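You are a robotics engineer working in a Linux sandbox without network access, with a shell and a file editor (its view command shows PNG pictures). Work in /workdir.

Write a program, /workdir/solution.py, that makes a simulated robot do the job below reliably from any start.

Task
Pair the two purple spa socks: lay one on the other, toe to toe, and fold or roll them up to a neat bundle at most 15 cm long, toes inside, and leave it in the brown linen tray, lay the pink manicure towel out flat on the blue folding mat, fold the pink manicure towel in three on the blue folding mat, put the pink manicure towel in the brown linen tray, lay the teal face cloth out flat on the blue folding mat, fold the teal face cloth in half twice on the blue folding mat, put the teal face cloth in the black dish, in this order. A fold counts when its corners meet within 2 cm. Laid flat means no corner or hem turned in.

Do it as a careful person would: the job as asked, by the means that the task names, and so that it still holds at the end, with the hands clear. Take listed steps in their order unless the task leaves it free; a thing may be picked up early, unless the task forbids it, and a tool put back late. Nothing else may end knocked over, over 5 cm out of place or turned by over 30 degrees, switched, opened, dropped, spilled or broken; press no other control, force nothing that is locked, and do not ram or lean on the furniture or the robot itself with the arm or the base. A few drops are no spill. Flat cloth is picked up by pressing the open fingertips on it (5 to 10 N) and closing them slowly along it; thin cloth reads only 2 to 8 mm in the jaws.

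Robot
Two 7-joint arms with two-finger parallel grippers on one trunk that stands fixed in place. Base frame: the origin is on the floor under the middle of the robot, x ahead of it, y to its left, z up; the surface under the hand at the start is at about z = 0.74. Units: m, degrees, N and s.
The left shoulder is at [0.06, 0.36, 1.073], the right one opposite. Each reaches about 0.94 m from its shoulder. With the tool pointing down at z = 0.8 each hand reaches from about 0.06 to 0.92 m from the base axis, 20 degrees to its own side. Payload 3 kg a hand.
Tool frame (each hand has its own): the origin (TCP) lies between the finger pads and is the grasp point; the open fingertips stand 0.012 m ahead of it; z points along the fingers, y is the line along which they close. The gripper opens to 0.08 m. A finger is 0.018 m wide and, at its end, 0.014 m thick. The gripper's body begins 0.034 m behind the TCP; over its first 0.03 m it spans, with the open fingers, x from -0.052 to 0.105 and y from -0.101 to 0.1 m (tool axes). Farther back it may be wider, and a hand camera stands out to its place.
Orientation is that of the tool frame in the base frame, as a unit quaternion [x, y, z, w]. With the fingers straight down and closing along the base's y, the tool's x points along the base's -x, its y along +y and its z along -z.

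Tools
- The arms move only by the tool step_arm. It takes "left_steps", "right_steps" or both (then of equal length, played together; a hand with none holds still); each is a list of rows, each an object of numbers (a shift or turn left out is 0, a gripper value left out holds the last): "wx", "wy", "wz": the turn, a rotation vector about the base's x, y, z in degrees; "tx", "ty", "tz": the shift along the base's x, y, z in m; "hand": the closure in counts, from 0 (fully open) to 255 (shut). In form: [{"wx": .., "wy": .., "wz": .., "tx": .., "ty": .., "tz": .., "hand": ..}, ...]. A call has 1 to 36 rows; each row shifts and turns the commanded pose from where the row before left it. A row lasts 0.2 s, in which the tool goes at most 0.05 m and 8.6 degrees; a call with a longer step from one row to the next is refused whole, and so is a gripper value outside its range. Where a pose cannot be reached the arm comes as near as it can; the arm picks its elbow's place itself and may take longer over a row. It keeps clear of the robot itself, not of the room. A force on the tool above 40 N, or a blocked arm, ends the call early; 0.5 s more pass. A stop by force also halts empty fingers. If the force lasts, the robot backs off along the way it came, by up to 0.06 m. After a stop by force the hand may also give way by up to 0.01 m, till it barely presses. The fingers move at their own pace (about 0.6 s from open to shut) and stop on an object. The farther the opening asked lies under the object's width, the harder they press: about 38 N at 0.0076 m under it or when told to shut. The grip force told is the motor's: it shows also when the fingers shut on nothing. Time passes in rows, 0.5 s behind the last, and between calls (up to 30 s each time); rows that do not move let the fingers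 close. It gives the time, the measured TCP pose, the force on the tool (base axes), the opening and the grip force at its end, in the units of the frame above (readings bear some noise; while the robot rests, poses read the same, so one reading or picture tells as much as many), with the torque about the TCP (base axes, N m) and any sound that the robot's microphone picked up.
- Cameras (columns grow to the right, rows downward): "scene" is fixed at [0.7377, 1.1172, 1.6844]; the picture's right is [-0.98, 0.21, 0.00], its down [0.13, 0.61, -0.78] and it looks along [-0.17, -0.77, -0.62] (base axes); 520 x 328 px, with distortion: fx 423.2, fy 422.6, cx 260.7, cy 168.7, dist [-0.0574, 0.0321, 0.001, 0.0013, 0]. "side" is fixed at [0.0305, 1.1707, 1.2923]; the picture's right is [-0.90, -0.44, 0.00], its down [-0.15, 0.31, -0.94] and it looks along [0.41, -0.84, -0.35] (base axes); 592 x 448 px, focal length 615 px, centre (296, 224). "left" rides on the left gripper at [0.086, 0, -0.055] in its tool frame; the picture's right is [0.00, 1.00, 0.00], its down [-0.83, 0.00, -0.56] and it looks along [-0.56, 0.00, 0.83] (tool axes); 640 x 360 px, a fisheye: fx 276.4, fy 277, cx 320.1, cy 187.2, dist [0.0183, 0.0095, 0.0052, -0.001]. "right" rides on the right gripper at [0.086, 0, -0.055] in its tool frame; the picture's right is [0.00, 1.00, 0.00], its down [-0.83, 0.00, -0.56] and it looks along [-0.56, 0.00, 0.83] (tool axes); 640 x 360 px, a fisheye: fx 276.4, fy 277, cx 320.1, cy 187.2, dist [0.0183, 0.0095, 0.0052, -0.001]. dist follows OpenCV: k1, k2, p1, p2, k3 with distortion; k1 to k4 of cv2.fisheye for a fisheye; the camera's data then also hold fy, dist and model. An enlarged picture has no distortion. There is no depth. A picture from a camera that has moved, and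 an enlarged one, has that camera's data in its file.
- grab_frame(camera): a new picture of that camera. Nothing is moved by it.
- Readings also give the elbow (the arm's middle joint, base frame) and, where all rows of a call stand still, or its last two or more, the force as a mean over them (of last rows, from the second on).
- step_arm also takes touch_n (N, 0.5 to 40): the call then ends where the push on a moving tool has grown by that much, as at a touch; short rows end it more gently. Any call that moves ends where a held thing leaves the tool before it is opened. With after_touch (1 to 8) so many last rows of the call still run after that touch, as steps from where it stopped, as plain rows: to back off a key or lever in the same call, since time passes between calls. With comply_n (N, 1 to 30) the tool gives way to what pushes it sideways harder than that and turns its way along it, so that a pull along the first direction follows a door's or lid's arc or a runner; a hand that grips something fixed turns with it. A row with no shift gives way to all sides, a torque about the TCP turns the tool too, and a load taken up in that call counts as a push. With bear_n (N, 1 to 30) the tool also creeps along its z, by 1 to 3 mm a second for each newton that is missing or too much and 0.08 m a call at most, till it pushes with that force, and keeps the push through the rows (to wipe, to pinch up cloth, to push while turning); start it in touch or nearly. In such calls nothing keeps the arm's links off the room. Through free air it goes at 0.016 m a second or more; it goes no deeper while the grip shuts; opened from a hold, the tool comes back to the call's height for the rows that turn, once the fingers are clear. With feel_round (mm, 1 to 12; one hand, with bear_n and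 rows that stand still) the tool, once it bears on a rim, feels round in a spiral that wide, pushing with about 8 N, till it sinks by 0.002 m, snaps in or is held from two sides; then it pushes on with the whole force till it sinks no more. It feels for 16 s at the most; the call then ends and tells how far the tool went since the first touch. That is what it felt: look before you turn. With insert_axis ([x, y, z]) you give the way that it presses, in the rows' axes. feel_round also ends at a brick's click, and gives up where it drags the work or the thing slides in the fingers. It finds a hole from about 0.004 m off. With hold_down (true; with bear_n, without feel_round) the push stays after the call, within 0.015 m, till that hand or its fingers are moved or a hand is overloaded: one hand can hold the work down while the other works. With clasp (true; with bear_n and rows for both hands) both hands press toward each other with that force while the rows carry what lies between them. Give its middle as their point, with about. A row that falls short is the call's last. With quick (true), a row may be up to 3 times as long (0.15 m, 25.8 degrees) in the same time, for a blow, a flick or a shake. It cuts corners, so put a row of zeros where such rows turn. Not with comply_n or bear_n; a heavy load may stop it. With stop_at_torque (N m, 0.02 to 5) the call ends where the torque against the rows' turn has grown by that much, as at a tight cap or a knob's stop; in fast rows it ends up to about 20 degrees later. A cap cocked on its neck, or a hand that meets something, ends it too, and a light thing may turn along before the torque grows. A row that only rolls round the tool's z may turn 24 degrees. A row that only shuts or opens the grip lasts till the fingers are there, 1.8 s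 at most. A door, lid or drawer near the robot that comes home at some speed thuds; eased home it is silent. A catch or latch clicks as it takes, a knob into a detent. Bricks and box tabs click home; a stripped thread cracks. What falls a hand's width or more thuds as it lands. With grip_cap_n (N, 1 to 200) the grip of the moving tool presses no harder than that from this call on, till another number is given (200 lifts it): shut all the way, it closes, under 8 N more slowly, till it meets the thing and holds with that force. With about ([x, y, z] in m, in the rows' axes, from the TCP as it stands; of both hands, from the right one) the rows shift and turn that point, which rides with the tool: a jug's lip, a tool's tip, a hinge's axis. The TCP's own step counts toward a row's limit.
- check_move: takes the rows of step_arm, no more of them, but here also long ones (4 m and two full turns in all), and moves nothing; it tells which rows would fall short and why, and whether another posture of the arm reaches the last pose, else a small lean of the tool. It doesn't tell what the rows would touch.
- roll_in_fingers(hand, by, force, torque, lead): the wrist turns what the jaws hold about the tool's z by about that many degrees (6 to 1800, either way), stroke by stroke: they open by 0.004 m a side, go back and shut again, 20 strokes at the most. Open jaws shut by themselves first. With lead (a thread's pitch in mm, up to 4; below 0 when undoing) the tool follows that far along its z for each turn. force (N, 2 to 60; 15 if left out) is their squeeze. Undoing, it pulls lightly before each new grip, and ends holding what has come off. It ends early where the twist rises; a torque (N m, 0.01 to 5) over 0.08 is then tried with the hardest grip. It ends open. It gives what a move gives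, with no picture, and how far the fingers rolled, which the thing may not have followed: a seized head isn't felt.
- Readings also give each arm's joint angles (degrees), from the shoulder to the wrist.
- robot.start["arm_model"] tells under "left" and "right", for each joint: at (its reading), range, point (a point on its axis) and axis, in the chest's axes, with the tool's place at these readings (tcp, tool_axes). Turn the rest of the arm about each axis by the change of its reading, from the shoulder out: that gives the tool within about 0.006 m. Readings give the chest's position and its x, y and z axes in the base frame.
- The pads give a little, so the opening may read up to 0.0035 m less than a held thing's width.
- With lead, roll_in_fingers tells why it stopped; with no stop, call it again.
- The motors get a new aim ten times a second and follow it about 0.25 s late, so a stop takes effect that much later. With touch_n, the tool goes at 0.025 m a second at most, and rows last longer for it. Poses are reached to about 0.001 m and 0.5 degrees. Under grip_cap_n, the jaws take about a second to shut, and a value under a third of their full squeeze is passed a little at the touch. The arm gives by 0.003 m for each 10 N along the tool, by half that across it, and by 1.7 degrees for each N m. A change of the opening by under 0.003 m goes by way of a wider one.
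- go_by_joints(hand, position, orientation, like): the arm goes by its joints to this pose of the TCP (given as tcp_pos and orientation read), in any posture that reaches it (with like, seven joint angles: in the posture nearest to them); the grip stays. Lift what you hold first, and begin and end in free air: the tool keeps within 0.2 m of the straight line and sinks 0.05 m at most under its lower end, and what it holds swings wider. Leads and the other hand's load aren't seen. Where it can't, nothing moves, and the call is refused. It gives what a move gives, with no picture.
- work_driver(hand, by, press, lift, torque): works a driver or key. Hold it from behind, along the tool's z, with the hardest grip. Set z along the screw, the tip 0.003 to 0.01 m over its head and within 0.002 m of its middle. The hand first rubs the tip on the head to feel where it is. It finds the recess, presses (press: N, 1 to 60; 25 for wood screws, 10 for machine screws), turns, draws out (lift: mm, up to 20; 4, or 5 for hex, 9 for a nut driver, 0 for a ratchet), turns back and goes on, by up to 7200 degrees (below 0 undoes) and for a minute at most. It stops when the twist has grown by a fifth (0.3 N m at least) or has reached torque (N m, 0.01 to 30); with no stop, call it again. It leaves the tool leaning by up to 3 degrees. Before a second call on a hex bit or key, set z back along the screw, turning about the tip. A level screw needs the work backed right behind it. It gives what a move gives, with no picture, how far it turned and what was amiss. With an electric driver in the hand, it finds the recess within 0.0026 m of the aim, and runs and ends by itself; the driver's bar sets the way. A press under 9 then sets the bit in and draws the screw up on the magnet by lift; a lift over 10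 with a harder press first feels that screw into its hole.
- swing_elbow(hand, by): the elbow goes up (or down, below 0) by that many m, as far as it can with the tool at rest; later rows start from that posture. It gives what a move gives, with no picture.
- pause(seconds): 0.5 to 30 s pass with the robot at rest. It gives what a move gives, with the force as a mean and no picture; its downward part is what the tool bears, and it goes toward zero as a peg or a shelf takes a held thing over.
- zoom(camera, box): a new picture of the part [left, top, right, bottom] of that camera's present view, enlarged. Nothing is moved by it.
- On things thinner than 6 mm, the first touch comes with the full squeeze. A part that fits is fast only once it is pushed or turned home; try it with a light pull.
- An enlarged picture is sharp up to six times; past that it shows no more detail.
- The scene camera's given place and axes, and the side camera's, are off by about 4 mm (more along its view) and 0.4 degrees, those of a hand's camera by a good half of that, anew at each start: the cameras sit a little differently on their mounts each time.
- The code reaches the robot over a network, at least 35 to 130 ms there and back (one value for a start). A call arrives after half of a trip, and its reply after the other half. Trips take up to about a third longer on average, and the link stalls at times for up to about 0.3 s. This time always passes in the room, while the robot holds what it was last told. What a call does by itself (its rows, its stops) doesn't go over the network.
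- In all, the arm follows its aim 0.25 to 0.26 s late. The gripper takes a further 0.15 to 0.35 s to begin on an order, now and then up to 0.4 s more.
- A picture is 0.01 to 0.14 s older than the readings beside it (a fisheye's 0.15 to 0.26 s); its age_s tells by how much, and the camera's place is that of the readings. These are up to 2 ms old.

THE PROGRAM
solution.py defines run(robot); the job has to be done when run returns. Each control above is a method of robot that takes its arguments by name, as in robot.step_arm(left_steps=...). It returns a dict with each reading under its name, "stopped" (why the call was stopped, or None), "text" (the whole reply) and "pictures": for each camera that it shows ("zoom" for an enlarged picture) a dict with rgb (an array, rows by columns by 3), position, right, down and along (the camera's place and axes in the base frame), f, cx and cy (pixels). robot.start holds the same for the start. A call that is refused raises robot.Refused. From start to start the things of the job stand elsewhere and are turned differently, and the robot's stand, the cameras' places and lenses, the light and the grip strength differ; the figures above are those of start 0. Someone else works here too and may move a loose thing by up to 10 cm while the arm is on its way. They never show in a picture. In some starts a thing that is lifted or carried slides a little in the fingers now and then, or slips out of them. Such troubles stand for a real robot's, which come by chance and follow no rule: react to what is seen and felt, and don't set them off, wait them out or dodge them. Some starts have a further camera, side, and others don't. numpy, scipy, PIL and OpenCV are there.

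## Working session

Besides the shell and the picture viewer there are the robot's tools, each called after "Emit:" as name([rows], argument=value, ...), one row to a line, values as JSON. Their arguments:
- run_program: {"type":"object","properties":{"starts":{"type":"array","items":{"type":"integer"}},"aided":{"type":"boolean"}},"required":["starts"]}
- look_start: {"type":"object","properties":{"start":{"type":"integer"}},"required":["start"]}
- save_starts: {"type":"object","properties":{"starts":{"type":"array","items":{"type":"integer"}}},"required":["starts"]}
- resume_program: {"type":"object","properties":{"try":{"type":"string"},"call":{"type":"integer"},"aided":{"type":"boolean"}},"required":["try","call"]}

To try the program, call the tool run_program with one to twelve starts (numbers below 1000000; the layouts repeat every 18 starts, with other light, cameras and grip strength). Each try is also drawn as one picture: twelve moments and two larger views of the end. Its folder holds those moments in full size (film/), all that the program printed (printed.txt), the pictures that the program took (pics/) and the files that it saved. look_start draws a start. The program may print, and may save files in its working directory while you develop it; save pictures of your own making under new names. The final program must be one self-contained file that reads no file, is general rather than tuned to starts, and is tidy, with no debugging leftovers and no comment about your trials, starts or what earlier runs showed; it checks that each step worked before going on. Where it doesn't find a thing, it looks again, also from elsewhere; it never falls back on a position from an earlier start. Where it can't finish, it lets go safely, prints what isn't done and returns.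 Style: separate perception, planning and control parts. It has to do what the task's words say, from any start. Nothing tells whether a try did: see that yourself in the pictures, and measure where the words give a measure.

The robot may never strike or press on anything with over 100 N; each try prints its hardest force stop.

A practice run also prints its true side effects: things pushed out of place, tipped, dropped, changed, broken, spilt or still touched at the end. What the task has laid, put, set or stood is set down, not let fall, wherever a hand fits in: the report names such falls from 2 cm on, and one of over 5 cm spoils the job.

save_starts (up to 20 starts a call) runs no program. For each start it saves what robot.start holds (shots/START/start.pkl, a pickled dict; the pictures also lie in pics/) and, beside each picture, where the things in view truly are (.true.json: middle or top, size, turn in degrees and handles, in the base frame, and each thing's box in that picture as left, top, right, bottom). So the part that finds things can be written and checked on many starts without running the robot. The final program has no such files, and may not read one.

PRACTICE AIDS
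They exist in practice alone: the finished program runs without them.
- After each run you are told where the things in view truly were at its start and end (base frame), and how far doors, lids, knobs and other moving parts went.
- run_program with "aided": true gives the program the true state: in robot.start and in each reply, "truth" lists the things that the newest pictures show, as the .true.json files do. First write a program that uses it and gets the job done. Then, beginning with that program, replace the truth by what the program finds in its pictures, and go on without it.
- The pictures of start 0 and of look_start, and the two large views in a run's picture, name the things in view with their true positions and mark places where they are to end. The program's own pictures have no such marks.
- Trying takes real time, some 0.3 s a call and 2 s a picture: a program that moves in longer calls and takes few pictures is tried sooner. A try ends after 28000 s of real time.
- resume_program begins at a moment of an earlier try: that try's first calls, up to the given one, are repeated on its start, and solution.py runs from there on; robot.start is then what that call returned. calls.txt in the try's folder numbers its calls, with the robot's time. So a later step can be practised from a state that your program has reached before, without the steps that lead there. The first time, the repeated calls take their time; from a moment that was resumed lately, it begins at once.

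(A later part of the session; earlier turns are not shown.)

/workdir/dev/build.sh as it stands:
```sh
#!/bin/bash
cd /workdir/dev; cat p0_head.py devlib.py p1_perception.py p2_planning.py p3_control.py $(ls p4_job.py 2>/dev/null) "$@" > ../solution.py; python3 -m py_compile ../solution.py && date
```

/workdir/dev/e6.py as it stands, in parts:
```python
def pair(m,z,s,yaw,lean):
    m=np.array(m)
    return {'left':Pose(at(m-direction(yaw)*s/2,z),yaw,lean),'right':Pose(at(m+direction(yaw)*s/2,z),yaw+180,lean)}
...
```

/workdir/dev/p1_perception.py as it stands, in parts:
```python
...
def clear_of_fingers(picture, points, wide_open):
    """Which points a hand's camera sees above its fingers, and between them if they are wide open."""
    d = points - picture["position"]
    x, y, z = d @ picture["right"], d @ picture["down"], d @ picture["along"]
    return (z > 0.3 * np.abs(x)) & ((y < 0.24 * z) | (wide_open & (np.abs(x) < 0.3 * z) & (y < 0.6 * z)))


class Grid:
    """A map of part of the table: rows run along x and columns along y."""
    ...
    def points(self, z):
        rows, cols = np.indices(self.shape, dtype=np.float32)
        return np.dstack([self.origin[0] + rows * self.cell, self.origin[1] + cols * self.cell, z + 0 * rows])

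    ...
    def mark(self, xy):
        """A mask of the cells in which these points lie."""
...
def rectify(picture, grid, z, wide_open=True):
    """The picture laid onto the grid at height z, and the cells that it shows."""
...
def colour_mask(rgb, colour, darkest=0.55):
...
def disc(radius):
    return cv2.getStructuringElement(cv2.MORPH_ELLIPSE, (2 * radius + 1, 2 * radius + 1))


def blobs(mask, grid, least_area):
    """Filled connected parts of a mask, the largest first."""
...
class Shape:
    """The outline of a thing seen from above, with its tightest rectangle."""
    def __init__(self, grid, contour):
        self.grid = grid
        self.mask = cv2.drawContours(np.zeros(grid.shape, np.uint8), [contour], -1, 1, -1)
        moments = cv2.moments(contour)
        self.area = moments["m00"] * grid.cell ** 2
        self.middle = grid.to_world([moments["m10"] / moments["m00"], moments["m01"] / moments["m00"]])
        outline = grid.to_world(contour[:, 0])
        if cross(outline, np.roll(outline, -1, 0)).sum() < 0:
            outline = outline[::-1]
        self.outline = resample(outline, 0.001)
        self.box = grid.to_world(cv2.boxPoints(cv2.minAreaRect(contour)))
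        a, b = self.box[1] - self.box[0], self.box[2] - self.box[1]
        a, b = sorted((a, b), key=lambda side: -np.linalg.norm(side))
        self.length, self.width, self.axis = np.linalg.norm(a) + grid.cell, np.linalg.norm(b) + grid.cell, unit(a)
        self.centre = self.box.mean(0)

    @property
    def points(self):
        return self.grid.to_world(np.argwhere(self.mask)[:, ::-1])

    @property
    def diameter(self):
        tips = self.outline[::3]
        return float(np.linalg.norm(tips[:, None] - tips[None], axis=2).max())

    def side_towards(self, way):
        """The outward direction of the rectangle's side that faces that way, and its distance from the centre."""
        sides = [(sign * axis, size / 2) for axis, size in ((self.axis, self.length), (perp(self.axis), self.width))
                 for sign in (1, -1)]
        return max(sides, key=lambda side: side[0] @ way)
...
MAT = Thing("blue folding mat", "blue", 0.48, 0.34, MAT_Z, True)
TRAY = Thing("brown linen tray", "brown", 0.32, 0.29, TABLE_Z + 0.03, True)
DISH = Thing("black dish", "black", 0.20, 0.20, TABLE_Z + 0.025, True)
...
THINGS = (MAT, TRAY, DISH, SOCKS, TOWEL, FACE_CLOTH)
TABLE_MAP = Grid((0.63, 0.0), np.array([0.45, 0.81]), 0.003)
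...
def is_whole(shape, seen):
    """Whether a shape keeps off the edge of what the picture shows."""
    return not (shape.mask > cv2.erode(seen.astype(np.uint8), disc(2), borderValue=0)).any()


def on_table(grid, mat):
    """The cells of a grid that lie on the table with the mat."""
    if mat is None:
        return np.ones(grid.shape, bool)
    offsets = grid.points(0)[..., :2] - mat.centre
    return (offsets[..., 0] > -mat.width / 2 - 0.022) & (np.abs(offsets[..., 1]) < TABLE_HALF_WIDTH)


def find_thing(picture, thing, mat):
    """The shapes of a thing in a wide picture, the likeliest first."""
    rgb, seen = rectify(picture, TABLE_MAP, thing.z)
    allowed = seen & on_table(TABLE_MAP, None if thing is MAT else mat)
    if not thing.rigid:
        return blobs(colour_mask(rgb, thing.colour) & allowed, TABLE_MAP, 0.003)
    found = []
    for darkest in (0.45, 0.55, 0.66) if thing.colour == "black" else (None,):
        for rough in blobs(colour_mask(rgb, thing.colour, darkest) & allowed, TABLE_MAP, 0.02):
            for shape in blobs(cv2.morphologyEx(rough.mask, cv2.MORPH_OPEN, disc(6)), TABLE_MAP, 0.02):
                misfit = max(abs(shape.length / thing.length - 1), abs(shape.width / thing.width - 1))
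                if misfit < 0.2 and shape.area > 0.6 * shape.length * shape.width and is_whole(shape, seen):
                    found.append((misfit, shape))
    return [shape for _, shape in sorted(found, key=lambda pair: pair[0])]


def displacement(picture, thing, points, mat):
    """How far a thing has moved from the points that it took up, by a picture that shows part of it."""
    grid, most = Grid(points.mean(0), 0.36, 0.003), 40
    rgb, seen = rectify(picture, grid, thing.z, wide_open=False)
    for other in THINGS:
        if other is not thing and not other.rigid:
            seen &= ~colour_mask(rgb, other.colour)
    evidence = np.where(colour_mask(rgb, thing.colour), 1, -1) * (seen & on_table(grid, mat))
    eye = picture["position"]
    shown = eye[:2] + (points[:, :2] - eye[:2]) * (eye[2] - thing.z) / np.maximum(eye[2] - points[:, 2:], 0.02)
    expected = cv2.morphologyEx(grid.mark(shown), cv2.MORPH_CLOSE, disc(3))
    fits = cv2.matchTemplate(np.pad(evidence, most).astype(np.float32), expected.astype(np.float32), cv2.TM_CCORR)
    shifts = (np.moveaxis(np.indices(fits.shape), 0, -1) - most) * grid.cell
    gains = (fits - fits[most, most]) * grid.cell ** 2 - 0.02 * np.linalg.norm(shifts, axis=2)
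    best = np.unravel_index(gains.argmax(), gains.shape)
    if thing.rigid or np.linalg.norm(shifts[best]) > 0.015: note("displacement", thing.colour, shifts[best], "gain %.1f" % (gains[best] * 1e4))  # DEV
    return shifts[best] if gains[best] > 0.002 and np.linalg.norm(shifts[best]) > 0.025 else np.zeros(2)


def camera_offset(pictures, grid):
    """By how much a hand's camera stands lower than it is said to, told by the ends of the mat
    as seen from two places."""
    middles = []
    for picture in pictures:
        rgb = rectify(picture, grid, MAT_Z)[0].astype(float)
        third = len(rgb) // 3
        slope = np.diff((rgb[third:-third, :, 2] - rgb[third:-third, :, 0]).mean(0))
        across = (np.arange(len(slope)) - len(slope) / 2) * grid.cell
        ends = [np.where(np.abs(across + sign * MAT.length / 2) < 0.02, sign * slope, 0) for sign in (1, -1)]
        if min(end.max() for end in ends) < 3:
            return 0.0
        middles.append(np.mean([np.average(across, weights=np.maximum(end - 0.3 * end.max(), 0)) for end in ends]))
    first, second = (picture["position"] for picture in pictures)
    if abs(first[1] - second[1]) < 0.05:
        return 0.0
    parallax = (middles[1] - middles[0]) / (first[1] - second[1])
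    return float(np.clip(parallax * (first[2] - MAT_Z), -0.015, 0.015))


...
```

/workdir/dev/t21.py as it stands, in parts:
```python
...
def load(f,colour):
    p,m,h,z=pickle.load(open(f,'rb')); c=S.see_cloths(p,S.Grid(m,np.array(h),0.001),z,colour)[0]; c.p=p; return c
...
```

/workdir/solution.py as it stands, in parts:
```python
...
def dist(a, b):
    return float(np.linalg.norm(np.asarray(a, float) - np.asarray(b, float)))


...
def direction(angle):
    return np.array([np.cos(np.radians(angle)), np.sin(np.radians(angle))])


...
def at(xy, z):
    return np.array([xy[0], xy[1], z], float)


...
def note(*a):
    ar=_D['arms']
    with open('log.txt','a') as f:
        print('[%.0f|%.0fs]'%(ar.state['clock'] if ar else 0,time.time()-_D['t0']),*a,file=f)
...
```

View /workdir/v/a.png

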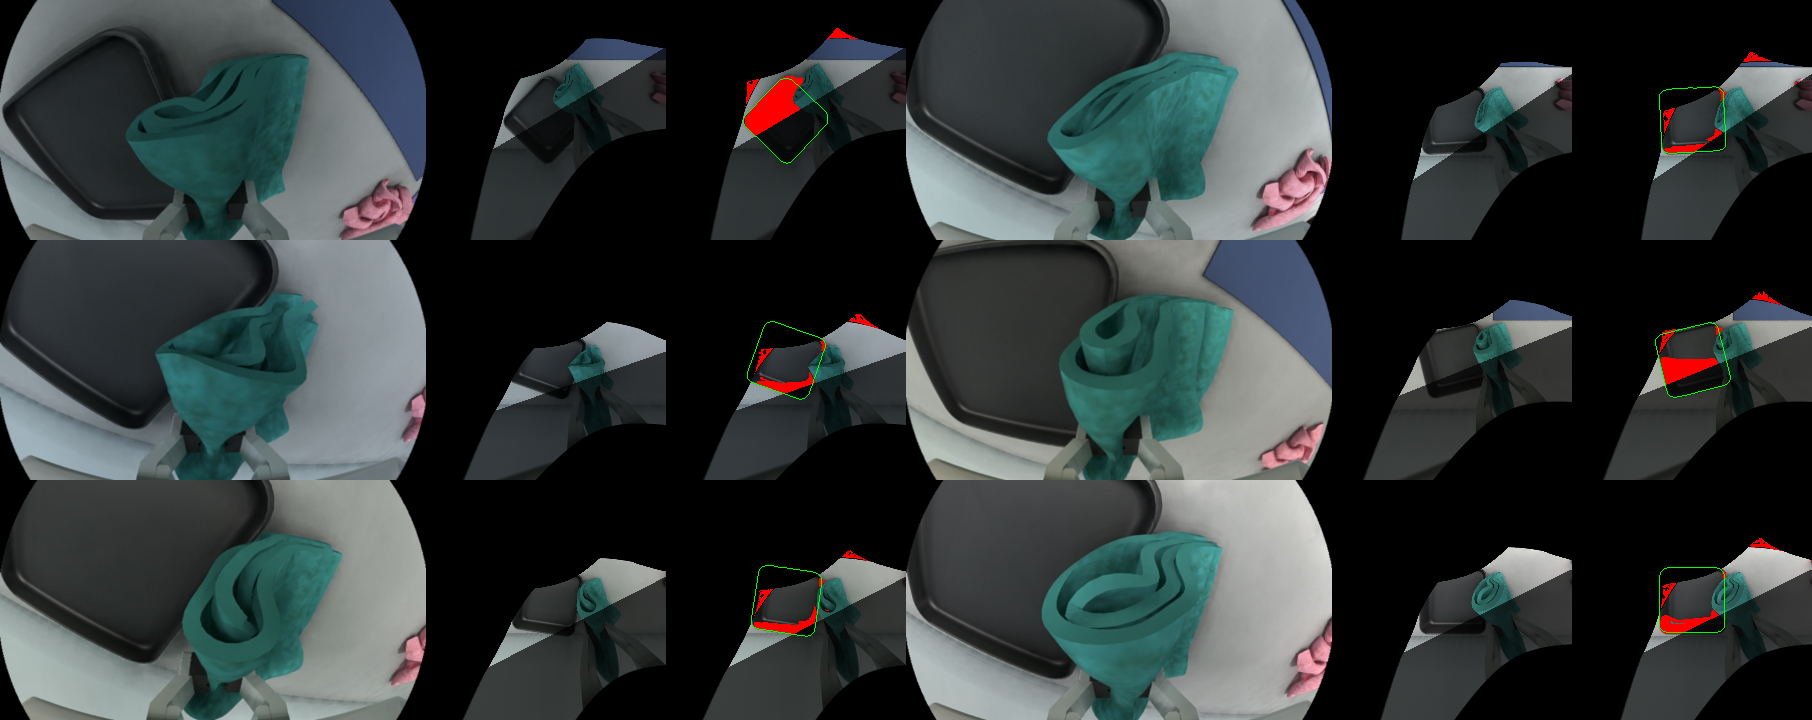

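View /workdir/v/b.png

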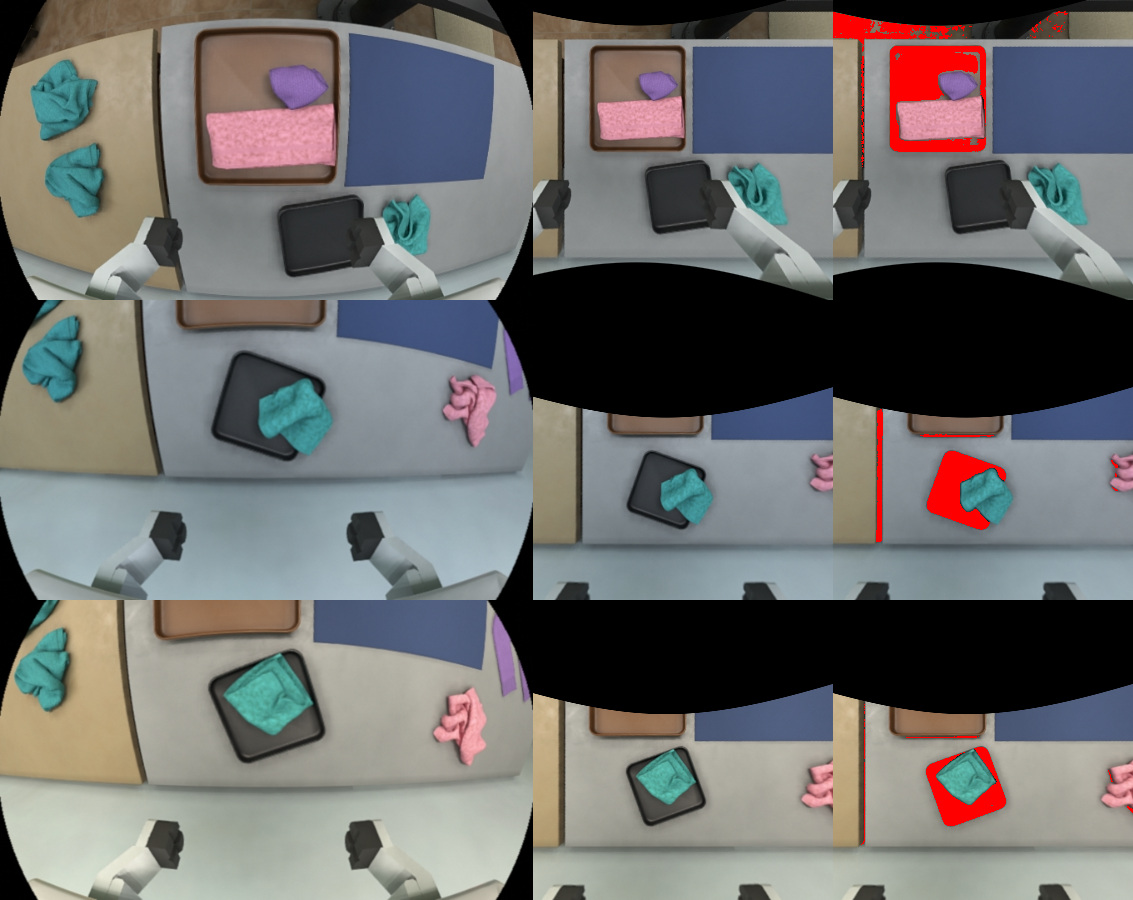

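```bash
cd /workdir/dev; cp -r /workdir/dev /workdir/dev_015 2>/dev/null; python3 - <<'E'
import re
s=open('p1_perception.py').read()
s=s.replace('''    """Which points a hand's camera sees above its fingers, and between them if they are wide open."""''','''    """Which points a hand's round lens shows above the fingers, and between them if they are wide open."""''')
s=s.replace("return (z > 0.3 * np.abs(x)) & (","return (z > 0.52 * np.hypot(x, y)) & (")
old=s[s.index("    found = []\n    for darkest"):s.index("def camera_offset")]
new='''    found = []
    for darkest in (0.45, 0.55, 0.66) if thing.colour == "black" else (None,):
        for rough in blobs(colour_mask(rgb, thing.colour, darkest) & allowed, TABLE_MAP, 0.012):
            solid = blobs(cv2.morphologyEx(rough.mask, cv2.MORPH_OPEN, disc(6)), TABLE_MAP, 0.02)
            for shape, penalty in [(shape, 0.0) for shape in solid] + [(rough.hull, 0.02)]:
                misfit = max(abs(shape.length / thing.length - 1), abs(shape.width / thing.width - 1)) + penalty
                if misfit < 0.2 and shape.area > 0.6 * shape.length * shape.width and is_whole(shape, seen):
                    found.append((misfit, shape))
    return [shape for _, shape in sorted(found, key=lambda pair: pair[0])]


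def displacement(picture, thing, points, mat):
    """How far a thing has moved from the points that it took up, by a picture that shows part of it."""
    grid, most = Grid(points.mean(0), 0.36, 0.003), 37
    rgb, seen = rectify(picture, grid, thing.z, wide_open=False)
    seen &= on_table(grid, mat)
    for other in THINGS:
        if other is not thing and not other.rigid:
            seen &= ~colour_mask(rgb, other.colour)
    if not seen.any():
        return np.zeros(2)
    rgb[~seen] = np.percentile(rgb[seen], 90)
    found = colour_mask(rgb, thing.colour) & seen
    eye = picture["position"]
    shown = eye[:2] + (points[:, :2] - eye[:2]) * (eye[2] - thing.z) / np.maximum(eye[2] - points[:, 2:], 0.02)
    expected = cv2.morphologyEx(grid.mark(shown), cv2.MORPH_CLOSE, disc(3))
    evidence = np.pad(np.where(found, 1, -1) * seen, most).astype(np.float32)
    misfits = (found.sum() - cv2.matchTemplate(evidence, expected.astype(np.float32), cv2.TM_CCORR)) * grid.cell ** 2
    shifts = (np.moveaxis(np.indices(misfits.shape), 0, -1) - most) * grid.cell
    best = np.unravel_index((misfits + 0.02 * np.linalg.norm(shifts, axis=2)).argmin(), misfits.shape)
    if thing.rigid or np.linalg.norm(shifts[best]) > 0.015: note("displacement", thing.colour, shifts[best], "misfit %.1f of %.1f, found %.1f" % (misfits[best] * 1e4, misfits[most, most] * 1e4, found.sum() * 0.09))  # DEV
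    is_sure = np.linalg.norm(shifts[best]) > 0.027 and misfits[most, most] > 2 * misfits[best] + 0.002
    return shifts[best] if is_sure else np.zeros(2)


'''
s=s.replace(old,new)
s=s.replace('''        self.grid = grid
        self.mask = cv2.drawContours(''','''        self.grid, self.contour = grid, contour
        self.mask = cv2.drawContours(''')
s=s.replace('''    @property
    def diameter(self):''','''    @property
    def hull(self):
        return Shape(self.grid, cv2.convexHull(self.contour))

    @property
    def diameter(self):''')
open('p1_perception.py','w').write(s)
E
./build.sh r13.py
cat > t22.py <<'E'
import sys,glob,pickle,re,numpy as np,cv2
sys.path.insert(0,'/workdir'); import solution as S
from solution import *
L=[]; S.note=lambda *a:L.append(a)
rng=np.random.default_rng(0)
for run in sorted(glob.glob('/workdir/runs/015_*')):
    w=pickle.load(open(sorted(glob.glob(run+'/d*_wide.pkl'))[0],'rb')); mat=find_thing(w,MAT,None)[0]
    for f in sorted(glob.glob(run+'/d*_near*.pkl'))[:5]:
        th=[t for t in THINGS if t.colour in f][0]; p,pts=pickle.load(open(f,'rb')); L.clear()
        d=displacement(p,th,pts,mat); msg=L[0][2:] if L else ''
        errs=[]
        for r in (0.04,0.07,0.1):
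            for k in range(4):
                sh=direction(rng.uniform(0,360))*r; e=displacement(p,th,pts-at(sh,0),mat); errs.append('-' if not e.any() else '%d'%(1000*dist(e,sh)))
        print(f.split('/',3)[3],d,*msg,'|',' '.join(errs))
E
python3 t22.py
cat > t23.py <<'E'
import sys,glob,pickle,re,numpy as np,cv2
sys.path.insert(0,'/workdir'); import solution as S
from solution import *
S.note=lambda *a:None
for run in sorted(glob.glob('/workdir/runs/015_*')):
    fs=sorted(glob.glob(run+'/d*_wide.pkl')); w=pickle.load(open(fs[0],'rb')); mat=find_thing(w,MAT,None)[0]
    for th in (TRAY,DISH):
        out=[]
        for f in fs:
            r=find_thing(pickle.load(open(f,'rb')),th,mat)
            out.append('-' if not r else '%d,%d/%dx%d'%(*(r[0].centre*1000),r[0].length*1000,r[0].width*1000))
        print(run[-8:],th.colour,*out)
E
python3 t23.py
```

```text
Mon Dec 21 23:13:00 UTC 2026
015_start0/d010_nearbrown.pkl [0. 0.] [0. 0.] misfit 17.9 of 17.9, found 416.2 | 18 - 10 1 - 39 31 - 6 39 95 1
015_start0/d043_nearbrown.pkl [0. 0.] [0. 0.] misfit 3.8 of 3.8, found 247.3 | 1 3 - 3 4 - 9 - 2 2 57 66
015_start1/d019_nearblack.pkl [0. 0.] [0.    0.003] misfit 17.0 of 19.4, found 165.4 | 6 3 13 14 13 7 10 3 4 10 5 3
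015_start1/d035_nearblack.pkl [0. 0.] [-0.003  0.   ] misfit 16.5 of 20.6, found 169.0 | 2 - - 5 2 2 4 5 3 12 5 3
015_start10/d011_nearbrown.pkl [0. 0.] [0. 0.] misfit 16.3 of 16.3, found 313.0 | 38 - - - 55 40 42 41 39 - 42 38
015_start10/d032_nearbrown.pkl [0. 0.] [0.    0.003] misfit 4.1 of 5.0, found 264.8 | - - 4 - 21 30 2 6 69 4 78 6
015_start13/d016_nearblack.pkl [0. 0.] [0.    0.003] misfit 4.8 of 5.8, found 227.2 | 6 5 6 2 5 2 4 6 9 7 9 10
015_start13/d019_nearblack.pkl [0. 0.] [0.003 0.   ] misfit 12.3 of 15.1, found 144.5 | 1 - - 3 2 4 3 3 3 5 3 3
015_start13/d038_nearblack.pkl [0. 0.] [0.    0.006] misfit 4.8 of 6.6, found 203.7 | 3 6 4 11 9 1 6 3 1 3 2 6
015_start13/d041_nearblack.pkl [0. 0.] [0.006 0.006] misfit 11.7 of 19.7, found 133.3 | 7 - 8 7 - 7 6 8 7 6 8 6
015_start15/d017_nearblack.pkl [0. 0.] [0.003 0.003] misfit 4.2 of 6.5, found 218.1 | 5 3 3 - 4 3 4 5 4 3 5 5
015_start16/d010_nearbrown.pkl [0. 0.] [0.003 0.   ] misfit 36.5 of 45.4, found 508.6 | - 15 6 4 69 53 15 6 23 67 78 5
015_start16/d034_nearbrown.pkl [0. 0.] [0. 0.] misfit 6.5 of 6.5, found 251.7 | 2 0 3 2 2 1 1 2 1 2 0 0
015_start17/d017_nearblack.pkl [0. 0.] [-0.006  0.   ] misfit 6.8 of 9.0, found 224.2 | - - 14 - 2 3 2 37 7 5 24 30
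015_start17/d020_nearblack.pkl [0. 0.] [-0.003  0.012] misfit 21.2 of 25.9, found 52.3 | - - - - - 17 21 - 24 20 18 22
015_start17/d038_nearblack.pkl [0. 0.] [0. 0.] misfit 7.2 of 7.2, found 216.1 | 10 13 - 2 2 37 1 33 1 2 39 1
015_start17/d041_nearblack.pkl [0. 0.] [-0.009  0.018] misfit 24.1 of 36.3, found 66.4 | - - - - - - - - - 17 23 -
015_start2/d011_nearbrown.pkl [0. 0.] [0. 0.] misfit 10.9 of 10.9, found 453.5 | 21 23 9 8 3 - 23 18 11 - 22 19
015_start2/d031_nearbrown.pkl [0. 0.] [0.    0.006] misfit 3.9 of 6.0, found 249.8 | 4 5 5 - 5 3 4 6 4 5 3 4
015_start3/d022_nearblack.pkl [0. 0.] [0.    0.003] misfit 3.9 of 4.6, found 214.4 | 5 3 5 5 6 7 3 6 1 6 5 4
015_start3/d025_nearblack.pkl [0. 0.] [0.003 0.003] misfit 18.5 of 22.8, found 137.6 | 2 4 5 3 5 3 5 4 2 3 4 3
015_start5/d018_nearblack.pkl [0. 0.] [-0.003  0.   ] misfit 4.1 of 6.5, found 197.4 | 4 3 3 3 4 2 26 20 8 5 3 3
015_start5/d021_nearblack.pkl [0. 0.] [0.003 0.003] misfit 5.8 of 7.7, found 182.5 | 3 4 11 4 3 3 14 6 4 28 13 6
015_start5/d039_nearblack.pkl [0. 0.] [-0.003  0.   ] misfit 4.1 of 6.8, found 193.8 | 6 3 3 3 2 22 2 3 4 17 8 12
015_start5/d042_nearblack.pkl [0. 0.] [0. 0.] misfit 5.1 of 5.1, found 162.3 | 2 1 2 3 1 2 1 25 2 2 23 2
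015_start7/d011_nearbrown.pkl [0. 0.] [-0.003  0.   ] misfit 23.0 of 23.8, found 432.5 | 24 20 7 - 29 62 14 - 7 39 37 36
015_start7/d036_nearbrown.pkl [0. 0.] [0.003 0.   ] misfit 2.5 of 5.4, found 278.3 | - - - 2 1 4 1 3 - - 4 2
015_start9/d018_nearblack.pkl [0. 0.] [-0.003  0.003] misfit 5.0 of 8.5, found 214.5 | 4 3 27 6 3 4 39 31 5 48 34 35
015_start9/d042_nearblack.pkl [0. 0.] [-0.006  0.003] misfit 3.9 of 8.4, found 209.1 | 6 5 7 5 40 5 6 4 4 41 20 6
5_start0 brown 467,-492/330x289 468,-493/320x289 467,-493/320x290 467,-493/320x289 467,-492/330x288 - 468,-493/319x289
5_start0 black - - - - - 793,-365/203x202 -
5_start1 brown 427,-442/317x288 427,-442/317x287 - - - -
5_start1 black - - 790,-330/203x200 792,-331/200x200 792,-332/200x199 792,-331/200x200
_start10 brown 393,-441/327x294 391,-432/337x301 393,-441/321x294 392,-440/320x293 392,-441/320x293 393,-441/321x293 392,-441/320x294
_start10 black - - - - - - -
_start13 brown 474,-543/318x301 474,-543/318x299 - - - - - - -
_start13 black - - 832,-421/204x202 834,-428/199x198 834,-428/201x199 835,-426/200x200 834,-426/199x198 833,-426/201x198 835,-420/200x200
_start15 brown 474,-492/321x297 474,-492/321x297 - - - - - -
_start15 black - - 831,-423/206x200 832,-427/197x197 832,-427/197x197 832,-427/197x197 832,-427/197x197 832,-427/198x197
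_start16 brown 475,-493/317x293 475,-496/318x288 474,-496/321x288 474,-496/321x288 473,-493/320x293 - 475,-496/318x288 475,-496/318x288 474,-493/321x294 - - - 474,-496/321x288 - - -
_start16 black - - - - - 776,-362/204x200 - - - 775,-362/204x200 - 773,-348/220x197 - 774,-366/201x201 - -
_start17 brown 425,-492/320x296 425,-493/320x293 - - - - - - - 425,-492/320x296 - - - 426,-496/320x288 - - -
_start17 black - - 739,-408/205x199 739,-412/199x198 739,-412/200x199 739,-412/200x199 739,-411/199x198 737,-413/203x200 737,-413/200x199 - 737,-409/205x200 - 738,-399/223x201 - 737,-413/201x200 - -
5_start2 brown 458,-392/323x292 455,-387/330x291 458,-393/320x291 457,-393/320x291 457,-393/320x292 457,-393/320x291 457,-394/321x291
5_start2 black - - - - - - -
5_start3 brown 421,-538/317x294 421,-538/317x294 - - - -
5_start3 black - - 777,-414/204x198 778,-419/198x198 777,-419/199x199 779,-418/200x199
5_start5 brown 420,-439/315x288 420,-435/315x291 420,-439/315x288 - - - - - - - - 419,-441/314x284 - - - 419,-444/314x284 - - -
5_start5 black - - - 747,-406/202x200 749,-411/201x199 748,-412/200x197 748,-411/201x200 749,-411/201x200 748,-411/201x200 749,-411/201x200 748,-411/201x200 - 747,-406/201x200 - 755,-390/229x207 - 748,-413/198x198 - -
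5_start7 brown 433,-415/324x288 433,-403/330x288 433,-415/324x288 433,-415/323x287 433,-415/323x287 433,-415/323x287 433,-415/324x288
5_start7 black - - - - - - -
5_start9 brown 424,-447/318x291 424,-447/318x291 - - - - - - 424,-445/318x288 - - - 424,-451/317x287 - -
5_start9 black - - 723,-402/203x198 724,-407/200x200 723,-407/205x201 725,-407/201x200 724,-407/201x200 725,-407/199x197 - 725,-402/203x201 - 736,-386/235x222 - 726,-408/200x198 725,-407/201x200
```

```bash
cd /workdir; python3 dev/rows.py 190 '015_start0,015_start2,015_start7,015_start10,015_start16' 'pink_(look|spread|unfurled|plucked|stroked)' 10; for s in 0 2 7 10 16; do echo == $s; grep -n "flat?\|laying\|no option\|stopped\|lag\|twisted\|check" runs/015_start$s/log.txt | cut -d: -f2- | cut -c1-150 | awk -F'[][|]' '$2<760' | head -42; done
```

```text
(1160, 1900, 3)
== 0
[78|597s] twisted left 0.155 [70.1, 40.5, -90.1, 91.7, 32.2, 109.4, -22.2]
[170|1951s] flat? 0.246 [0.173 0.224 0.173 0.224] stray 1.0000 ridge 0.0339 base 0.7647 [92, 13, 13, 53, 20, 45, 6, 0, 3]
[200|2099s] flat? 0.361 [0.226 0.158 0.314 0.234] stray 0.0429 ridge 0.0237 base 0.7570 [97, 90, 17, 2, 1]
[217|2195s] laying 0.178 -90 [ 0. -1.]
[239|2295s] flat? 0.816 [0.262 0.384 0.207 0.309] stray 0.0348 ridge 0.0171 base 0.7453 [96, 66, 76, 59, 1]
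[255|2357s] laying 0.225 -48 [-0.  1.]
[259|2376s] lag {'left': array([ 0.003,  0.023, -0.012]), 'right': array([ 0.   , -0.001, -0.   ])} {'left': (array([ 0.38, -0.24,  1.12,  0.  , 22.  
[274|2438s] twisted left 0.074 [-109.6, -31.3, 132.6, 80.9, 31.4, 98.0, 22.2]
[285|2466s] flat? 0.329 [0.259 0.12  0.262 0.123] stray 0.0075 ridge 0.0128 base 0.7594 [43, 5, 41, 63, 0]
[312|2582s] flat? 0.416 [0.139 0.329 0.143 0.263] stray 0.0257 ridge 0.0263 base 0.7542 [74, 84, 58, 30, 21, 0]
[329|2645s] laying 0.368 -90 [-1. -0.]
[343|2707s] flat? 0.600 [0.362 0.258 0.362 0.258] stray 1.0000 ridge 0.0306 base 0.7453 [91, 79, 87, 33]
[371|2800s] flat? 0.447 [0.159 0.199 0.221 0.287] stray 0.0151 ridge 0.0264 base 0.7543 [0, 29, 21, 30, 13]
[386|2869s] laying 0.222 -90 [ 0. -1.]
[408|2954s] twisted right 0.111 [129.7, 36.8, -148.9, 147.2, 19.8, 67.0, -62.9]
[413|2960s] flat? 0.524 [0.256 0.239 0.261 0.166] stray 0.0106 ridge 0.0173 base 0.7494 [75, 2, 96, 0, 48]
[428|2994s] flat? 0.519 [0.256 0.24  0.262 0.162] stray 0.0099 ridge 0.0163 base 0.7495 [93, 58, 0, 48]
[453|3066s] flat? 0.402 [0.251 0.123 0.329 0.162] stray 0.0241 ridge 0.0234 base 0.7534 [91, 49, 26, 82, 58, 0, 0]
[468|3140s] laying 0.15 -90 [-0.  1.]
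[488|3192s] twisted right 0.307 [-114.0, 78.0, 122.4, 142.1, -56.7, 99.2, 4.2]
[494|3197s] flat? 0.321 [0.257 0.104 0.253 0.158] stray 0.0297 ridge 0.0219 base 0.7579 [30, 92, 8, 2, 0]
[518|3253s] flat? 0.371 [0.242 0.144 0.241 0.185] stray 0.0232 ridge 0.0332 base 0.7521 [91, 87, 5, 11, 13, 1]
[537|3293s] flat? 0.364 [0.23  0.145 0.223 0.186] stray 0.0210 ridge 0.0319 base 0.7523 [89, 20, 20, 1, 0]
[557|3332s] flat? 0.353 [0.211 0.15  0.213 0.182] stray 0.0189 ridge 0.0305 base 0.7542 [87, 19, 18, 4]
[570|3369s] stopped: stopped in row 16 (left hand): the held thing left the tool; the commanded pose is now the measured one
[577|3388s] flat? 0.294 [0.221 0.137 0.23  0.119] stray 0.0259 ridge 0.0516 base 0.7569 [96, 0, 2, 25, 16, 0]
[595|3468s] laying 0.363 -90 [-1. -0.]
[610|3518s] flat? 0.435 [0.301 0.197 0.359 0.064] stray 0.0410 ridge 0.0341 base 0.7484 [11, 29, 2, 81]
[637|3593s] flat? 0.450 [0.385 0.215 0.274 0.1  ] stray 0.0240 ridge 0.0289 base 0.7507 [4, 94, 67, 0, 0, 6]
[652|3638s] laying 0.143 -114 [-0.  1.]
[671|3692s] twisted right 0.193 [-140.4, 47.5, 132.8, 145.8, -34.5, 74.0, -15.7]
[678|3701s] flat? 0.665 [0.332 0.178 0.372 0.201] stray 0.0218 ridge 0.0280 base 0.7457 [93, 95, 53, 5]
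[692|3743s] laying 0.348 -90 [-1. -0.]
[707|3783s] flat? 0.946 [0.374 0.254 0.366 0.25 ] stray 0.0118 ridge 0.0066 base 0.7448 [88, 83, 75, 36]
[723|3827s] flat? 0.965 [0.37  0.256 0.373 0.257] stray 0.0068 ridge 0.0042 base 0.7465 [92, 96, 74, 97]
== 2
[86|625s] twisted left 0.139 [68.1, 34.9, -88.6, 94.5, 25.9, 105.7, -24.5]
[179|2060s] flat? 0.262 [0.219 0.095 0.129 0.227] stray 0.0322 ridge 0.0231 base 0.7728 [25, 18, 48, 42, 2, 0, 16, 2]
[210|2222s] flat? 0.407 [0.135 0.282 0.16  0.267] stray 0.0254 ridge 0.0309 base 0.7588 [3, 61, 21, 6]
[230|2310s] laying 0.367 -90 [1. 0.]
[246|2372s] flat? 0.573 [0.188 0.212 0.227 0.432] stray 0.0282 ridge 0.0215 base 0.7507 [0, 95, 88, 7]
[266|2451s] laying 0.353 -90 [-1. -0.]
[281|2522s] flat? 0.575 [0.197 0.203 0.453 0.225] stray 0.0425 ridge 0.0123 base 0.7512 [0, 96, 86, 42, 11]
[300|2595s] laying 0.364 -90 [1. 0.]
[315|2662s] flat? 0.581 [0.195 0.239 0.194 0.432] stray 0.0346 ridge 0.0208 base 0.7497 [31, 98, 94, 42, 12]
[334|2738s] laying 0.367 -90 [-1. -0.]
[348|2797s] twisted left 0.127 [-95.6, -40.4, 106.7, 86.1, 42.6, 104.0, 10.0]
[352|2804s] flat? 0.541 [0.235 0.183 0.42  0.183] stray 0.0413 ridge 0.0225 base 0.7497 [51, 83, 83, 2, 11]
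[382|2907s] flat? 0.743 [0.197 0.33  0.27  0.382] stray 0.0397 ridge 0.0276 base 0.7484 [97, 20, 92, 5, 0]
[398|2959s] laying 0.339 -90 [-1. -0.]
[414|2998s] flat? 0.942 [0.244 0.371 0.254 0.376] stray 0.0083 ridge 0.0079 base 0.7469 [88, 24, 96, 49, 0]
[432|3031s] flat? 0.969 [0.254 0.378 0.256 0.373] stray 0.0083 ridge 0.0045 base 0.7482 [86, 85, 98, 71]
[482|3178s] twisted left 0.149 [163.9, -51.4, -104.4, 84.3, -30.7, 93.7, 60.0]
[598|3427s] flat? 0.370 [0.223 0.205 0.152 0.088] stray 0.0215 ridge 0.0393 base 0.7534 [0, 96, 50, 6, 3, 0, 4]
[622|3499s] flat? 0.529 [0.272 0.124 0.291 0.138] stray 0.0251 ridge 0.0182 base 0.7536 [82, 13, 16]
[636|3537s] flat? 0.501 [0.211 0.148 0.295 0.138] stray 0.0320 ridge 0.0228 base 0.7535 [88, 13, 16, 7]
[656|3580s] flat? 0.445 [0.197 0.152 0.244 0.129] stray 0.0252 ridge 0.0377 base 0.7543 [98, 5, 12, 1, 0]
[677|3622s] flat? 0.404 [0.133 0.193 0.146 0.203] stray 0.0261 ridge 0.0396 base 0.7543 [89, 0, 3, 7, 5]
[706|3693s] twisted left 0.071 [-108.0, -26.1, 129.5, 88.2, 27.9, 96.2, 18.5]
[711|3698s] flat? 0.466 [0.199 0.17  0.339 0.107] stray 0.0398 ridge 0.0249 base 0.7566 [97, 8, 0, 11, 5]
[740|3786s] flat? 0.687 [0.144 0.236 0.273 0.277] stray 0.0425 ridge 0.0239 base 0.7514 [93, 29, 9, 11]
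[758|3857s] laying 0.172 -119 [-1. -0.]
== 7
[131|1232s] twisted left 0.16 [163.7, -62.4, -107.9, 84.4, -41.1, 88.5, 57.6]
[175|1810s] flat? 0.248 [0.172 0.223 0.172 0.223] stray 1.0000 ridge 0.0333 base 0.7710 [90, 12, 19, 52, 21, 34, 10, 0, 3]
[204|1948s] flat? 0.359 [0.355 0.146 0.314 0.117] stray 0.0195 ridge 0.0184 base 0.7631 [10, 8, 12]
[230|2081s] flat? 0.395 [0.324 0.156 0.319 0.143] stray 0.0278 ridge 0.0259 base 0.7548 [85, 20, 18, 3, 0]
[247|2188s] laying 0.191 -90 [ 0. -1.]
[274|2302s] flat? 0.369 [0.444 0.175 0.089 0.275] stray 0.0439 ridge 0.0234 base 0.7586 [66, 0, 0, 5, 2]
[302|2398s] flat? 0.404 [0.151 0.237 0.172 0.482] stray 1.0000 ridge 0.0147 base 0.7618 [0, 87, 14, 45, 2]
[319|2470s] laying 0.179 -93 [-0.  1.]
[338|2541s] twisted right 0.23 [-133.0, 53.8, 128.2, 144.9, -40.5, 78.9, -10.2]
[344|2549s] flat? 0.560 [0.242 0.195 0.189 0.434] stray 0.0309 ridge 0.0208 base 0.7518 [50, 87, 28, 15, 12]
[362|2618s] laying 0.178 -148 [-0.  1.]
[381|2697s] flat? 0.567 [0.278 0.17  0.185 0.43 ] stray 0.0324 ridge 0.0227 base 0.7519 [90, 63, 17, 11, 1, 1]
[400|2777s] laying 0.348 -107 [1. 0.]
[415|2841s] flat? 0.527 [0.432 0.158 0.242 0.202] stray 1.0000 ridge 0.0278 base 0.7518 [89, 20, 19, 7]
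[448|2932s] flat? 0.607 [0.399 0.185 0.356 0.139] stray 0.0217 ridge 0.0177 base 0.7493 [89, 31, 12, 14, 6]
[462|2966s] laying 0.36 -90 [-1. -0.]
[477|3012s] flat? 0.649 [0.223 0.374 0.118 0.388] stray 0.0120 ridge 0.0273 base 0.7499 [60, 36, 19, 0, 20, 0]
[493|3085s] laying 0.363 -90 [-1. -0.]
[507|3124s] twisted left 0.106 [-98.9, -33.6, 115.0, 88.5, 35.9, 99.2, 12.9]
[512|3127s] twisted right 0.194 [-140.6, 47.7, 132.8, 145.8, -34.3, 74.1, -16.2]
[518|3133s] flat? 0.912 [0.243 0.384 0.234 0.376] stray 0.0123 ridge 0.0226 base 0.7477 [21, 97, 87, 17, 0]
[529|3156s] laying 0.365 -90 [1. 0.]
[545|3186s] flat? 1.002 [0.38  0.264 0.38  0.257] stray 0.0048 ridge 0.0050 base 0.7483 [88, 80, 93, 86]
[647|3412s] twisted left 0.153 [163.7, -53.4, -103.4, 82.8, -32.8, 95.0, 59.8]
== 10
[83|644s] twisted left 0.165 [80.6, 37.4, -101.8, 104.3, 26.4, 105.2, -28.3]
[178|1949s] flat? 0.244 [0.206 0.116 0.105 0.214] stray 0.0299 ridge 0.0184 base 0.7742 [19, 31, 51, 28, 6, 8, 2]
[211|2132s] flat? 0.427 [0.295 0.225 0.295 0.225] stray 1.0000 ridge 0.0329 base 0.7527 [91, 18, 4, 3, 3]
[230|2219s] laying 0.366 -90 [1. 0.]
[246|2275s] flat? 0.561 [0.426 0.186 0.205 0.236] stray 0.0257 ridge 0.0207 base 0.7505 [0, 94, 96, 25, 1]
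[255|2303s] stopped: stopped in row 4 (right hand): the arm was blocked; the commanded pose is now the measured one
[266|2355s] laying 0.348 -90 [-1. -0.]
[281|2407s] twisted left 0.11 [-84.1, -28.1, 105.3, 98.9, 33.7, 96.3, 14.9]
[285|2413s] flat? 0.512 [0.181 0.393 0.167 0.237] stray 0.0406 ridge 0.0262 base 0.7516 [90, 94, 0, 22, 6]
[304|2504s] laying 0.364 -90 [1. 0.]
[319|2553s] flat? 0.560 [0.413 0.179 0.242 0.193] stray 0.0366 ridge 0.0202 base 0.7498 [46, 97, 93, 51, 17]
[337|2621s] laying 0.369 -90 [-1. -0.]
[352|2680s] flat? 0.575 [0.199 0.204 0.455 0.228] stray 0.0412 ridge 0.0180 base 0.7506 [61, 72, 88, 0, 10]
[382|2785s] flat? 0.517 [0.332 0.172 0.345 0.169] stray 0.0333 ridge 0.0269 base 0.7490 [93, 18, 40, 19, 12]
[404|2867s] laying 0.291 -90 [1. 0.]
[419|2915s] flat? 0.761 [0.163 0.36  0.265 0.35 ] stray 0.0224 ridge 0.0272 base 0.7489 [95, 62, 86, 23, 18]
[435|2951s] laying 0.212 -36 [ 0. -1.]
[454|3002s] flat? 0.950 [0.256 0.377 0.246 0.371] stray 0.0102 ridge 0.0062 base 0.7487 [81, 96, 21, 85]
[475|3058s] flat? 0.973 [0.382 0.253 0.377 0.253] stray 0.0055 ridge 0.0038 base 0.7469 [92, 83, 88, 90]
[549|3197s] twisted left 0.148 [157.6, -41.6, -106.1, 96.3, -22.2, 86.0, 56.4]
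[664|3472s] flat? 0.372 [0.169 0.162 0.113 0.232] stray 0.0271 ridge 0.0414 base 0.7517 [0, 97, 44, 1, 0, 0]
[681|3515s] flat? 0.394 [0.16  0.167 0.121 0.25 ] stray 0.0269 ridge 0.0395 base 0.7511 [28, 87, 1, 0, 21, 5]
[707|3578s] twisted left 0.098 [-86.0, -25.6, 108.7, 98.8, 31.7, 95.3, 16.5]
[711|3582s] flat? 0.600 [0.225 0.174 0.139 0.358] stray 0.0248 ridge 0.0334 base 0.7509 [98, 10, 5]
[731|3633s] laying 0.15 -112 [-1. -0.]
[747|3681s] twisted left 0.115 [-84.3, -29.2, 104.8, 98.7, 34.8, 96.6, 14.2]
[751|3685s] twisted right 0.197 [-140.4, 48.1, 132.7, 146.3, -34.9, 74.0, -15.4]
[757|3693s] flat? 0.911 [0.248 0.251 0.231 0.265] stray 0.0074 ridge 0.0133 base 0.7479 [36, 96, 67, 76]
== 16
[168|2183s] flat? 0.248 [0.171 0.221 0.171 0.221] stray 1.0000 ridge 0.0325 base 0.7722 [24, 80, 13, 65, 21, 28, 6, 3]
[200|2320s] flat? 0.397 [0.22  0.172 0.119 0.359] stray 0.0347 ridge 0.0199 base 0.7636 [55, 3, 33, 6]
[215|2384s] laying 0.366 -90 [1. 0.]
[230|2438s] flat? 0.568 [0.442 0.208 0.214 0.202] stray 0.0389 ridge 0.0231 base 0.7501 [81, 51, 93, 89, 3]
[245|2504s] laying 0.197 -58 [ 0. -1.]
[263|2554s] twisted left 0.081 [-107.7, -41.4, 126.7, 69.7, 41.2, 103.9, 23.5]
[268|2560s] flat? 0.896 [0.261 0.384 0.219 0.356] stray 0.0273 ridge 0.0193 base 0.7478 [90, 91, 72, 34]
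[283|2609s] laying 0.216 -155 [-0.  1.]
[287|2631s] lag {'left': array([-0.   ,  0.024, -0.01 ]), 'right': array([ 0.   , -0.001, -0.001])} {'left': (array([   0.59,   -0.28,    1.12, -180. 
[312|2723s] flat? 0.313 [0.258 0.113 0.265 0.112] stray 0.0045 ridge 0.0087 base 0.7632 [34, 30, 19, 45]
[345|2860s] flat? 0.438 [0.149 0.268 0.175 0.259] stray 0.0187 ridge 0.0343 base 0.7556 [84, 92, 0, 2, 0]
[367|2921s] flat? 0.445 [0.148 0.267 0.178 0.266] stray 0.0172 ridge 0.0386 base 0.7538 [94, 96, 3, 0, 0, 7, 1]
[390|2981s] flat? 0.480 [0.295 0.154 0.466 0.163] stray 0.0340 ridge 0.0303 base 0.7527 [87, 41, 11, 8, 2]
[406|3060s] check left hand would fall short: row 3 (row 3: the arm would meet the other arm; short by 0.015 m and 3.0 degrees; another posture of the
[406|3061s] laying 0.133 -72 [ 0. -1.]
[428|3126s] flat? 0.607 [0.378 0.139 0.383 0.178] stray 0.0187 ridge 0.0237 base 0.7504 [79, 30, 89, 21, 18]
[441|3152s] laying 0.362 -90 [1. 0.]
[455|3182s] flat? 0.969 [0.258 0.378 0.247 0.378] stray 0.0139 ridge 0.0067 base 0.7493 [19, 7, 59, 90, 93, 79]
[471|3208s] flat? 0.991 [0.259 0.375 0.259 0.379] stray 0.0064 ridge 0.0041 base 0.7486 [89, 97, 96, 90]
[498|3260s] twisted right 0.125 [125.9, 38.4, -145.7, 147.2, 22.5, 67.6, -65.2]
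[547|3363s] lag {'left': array([-0.001,  0.09 ,  0.002]), 'right': array([-0.001, -0.   , -0.001])} {'left': (array([  0.56,  -0.12,   1.05,   0.  , -
```

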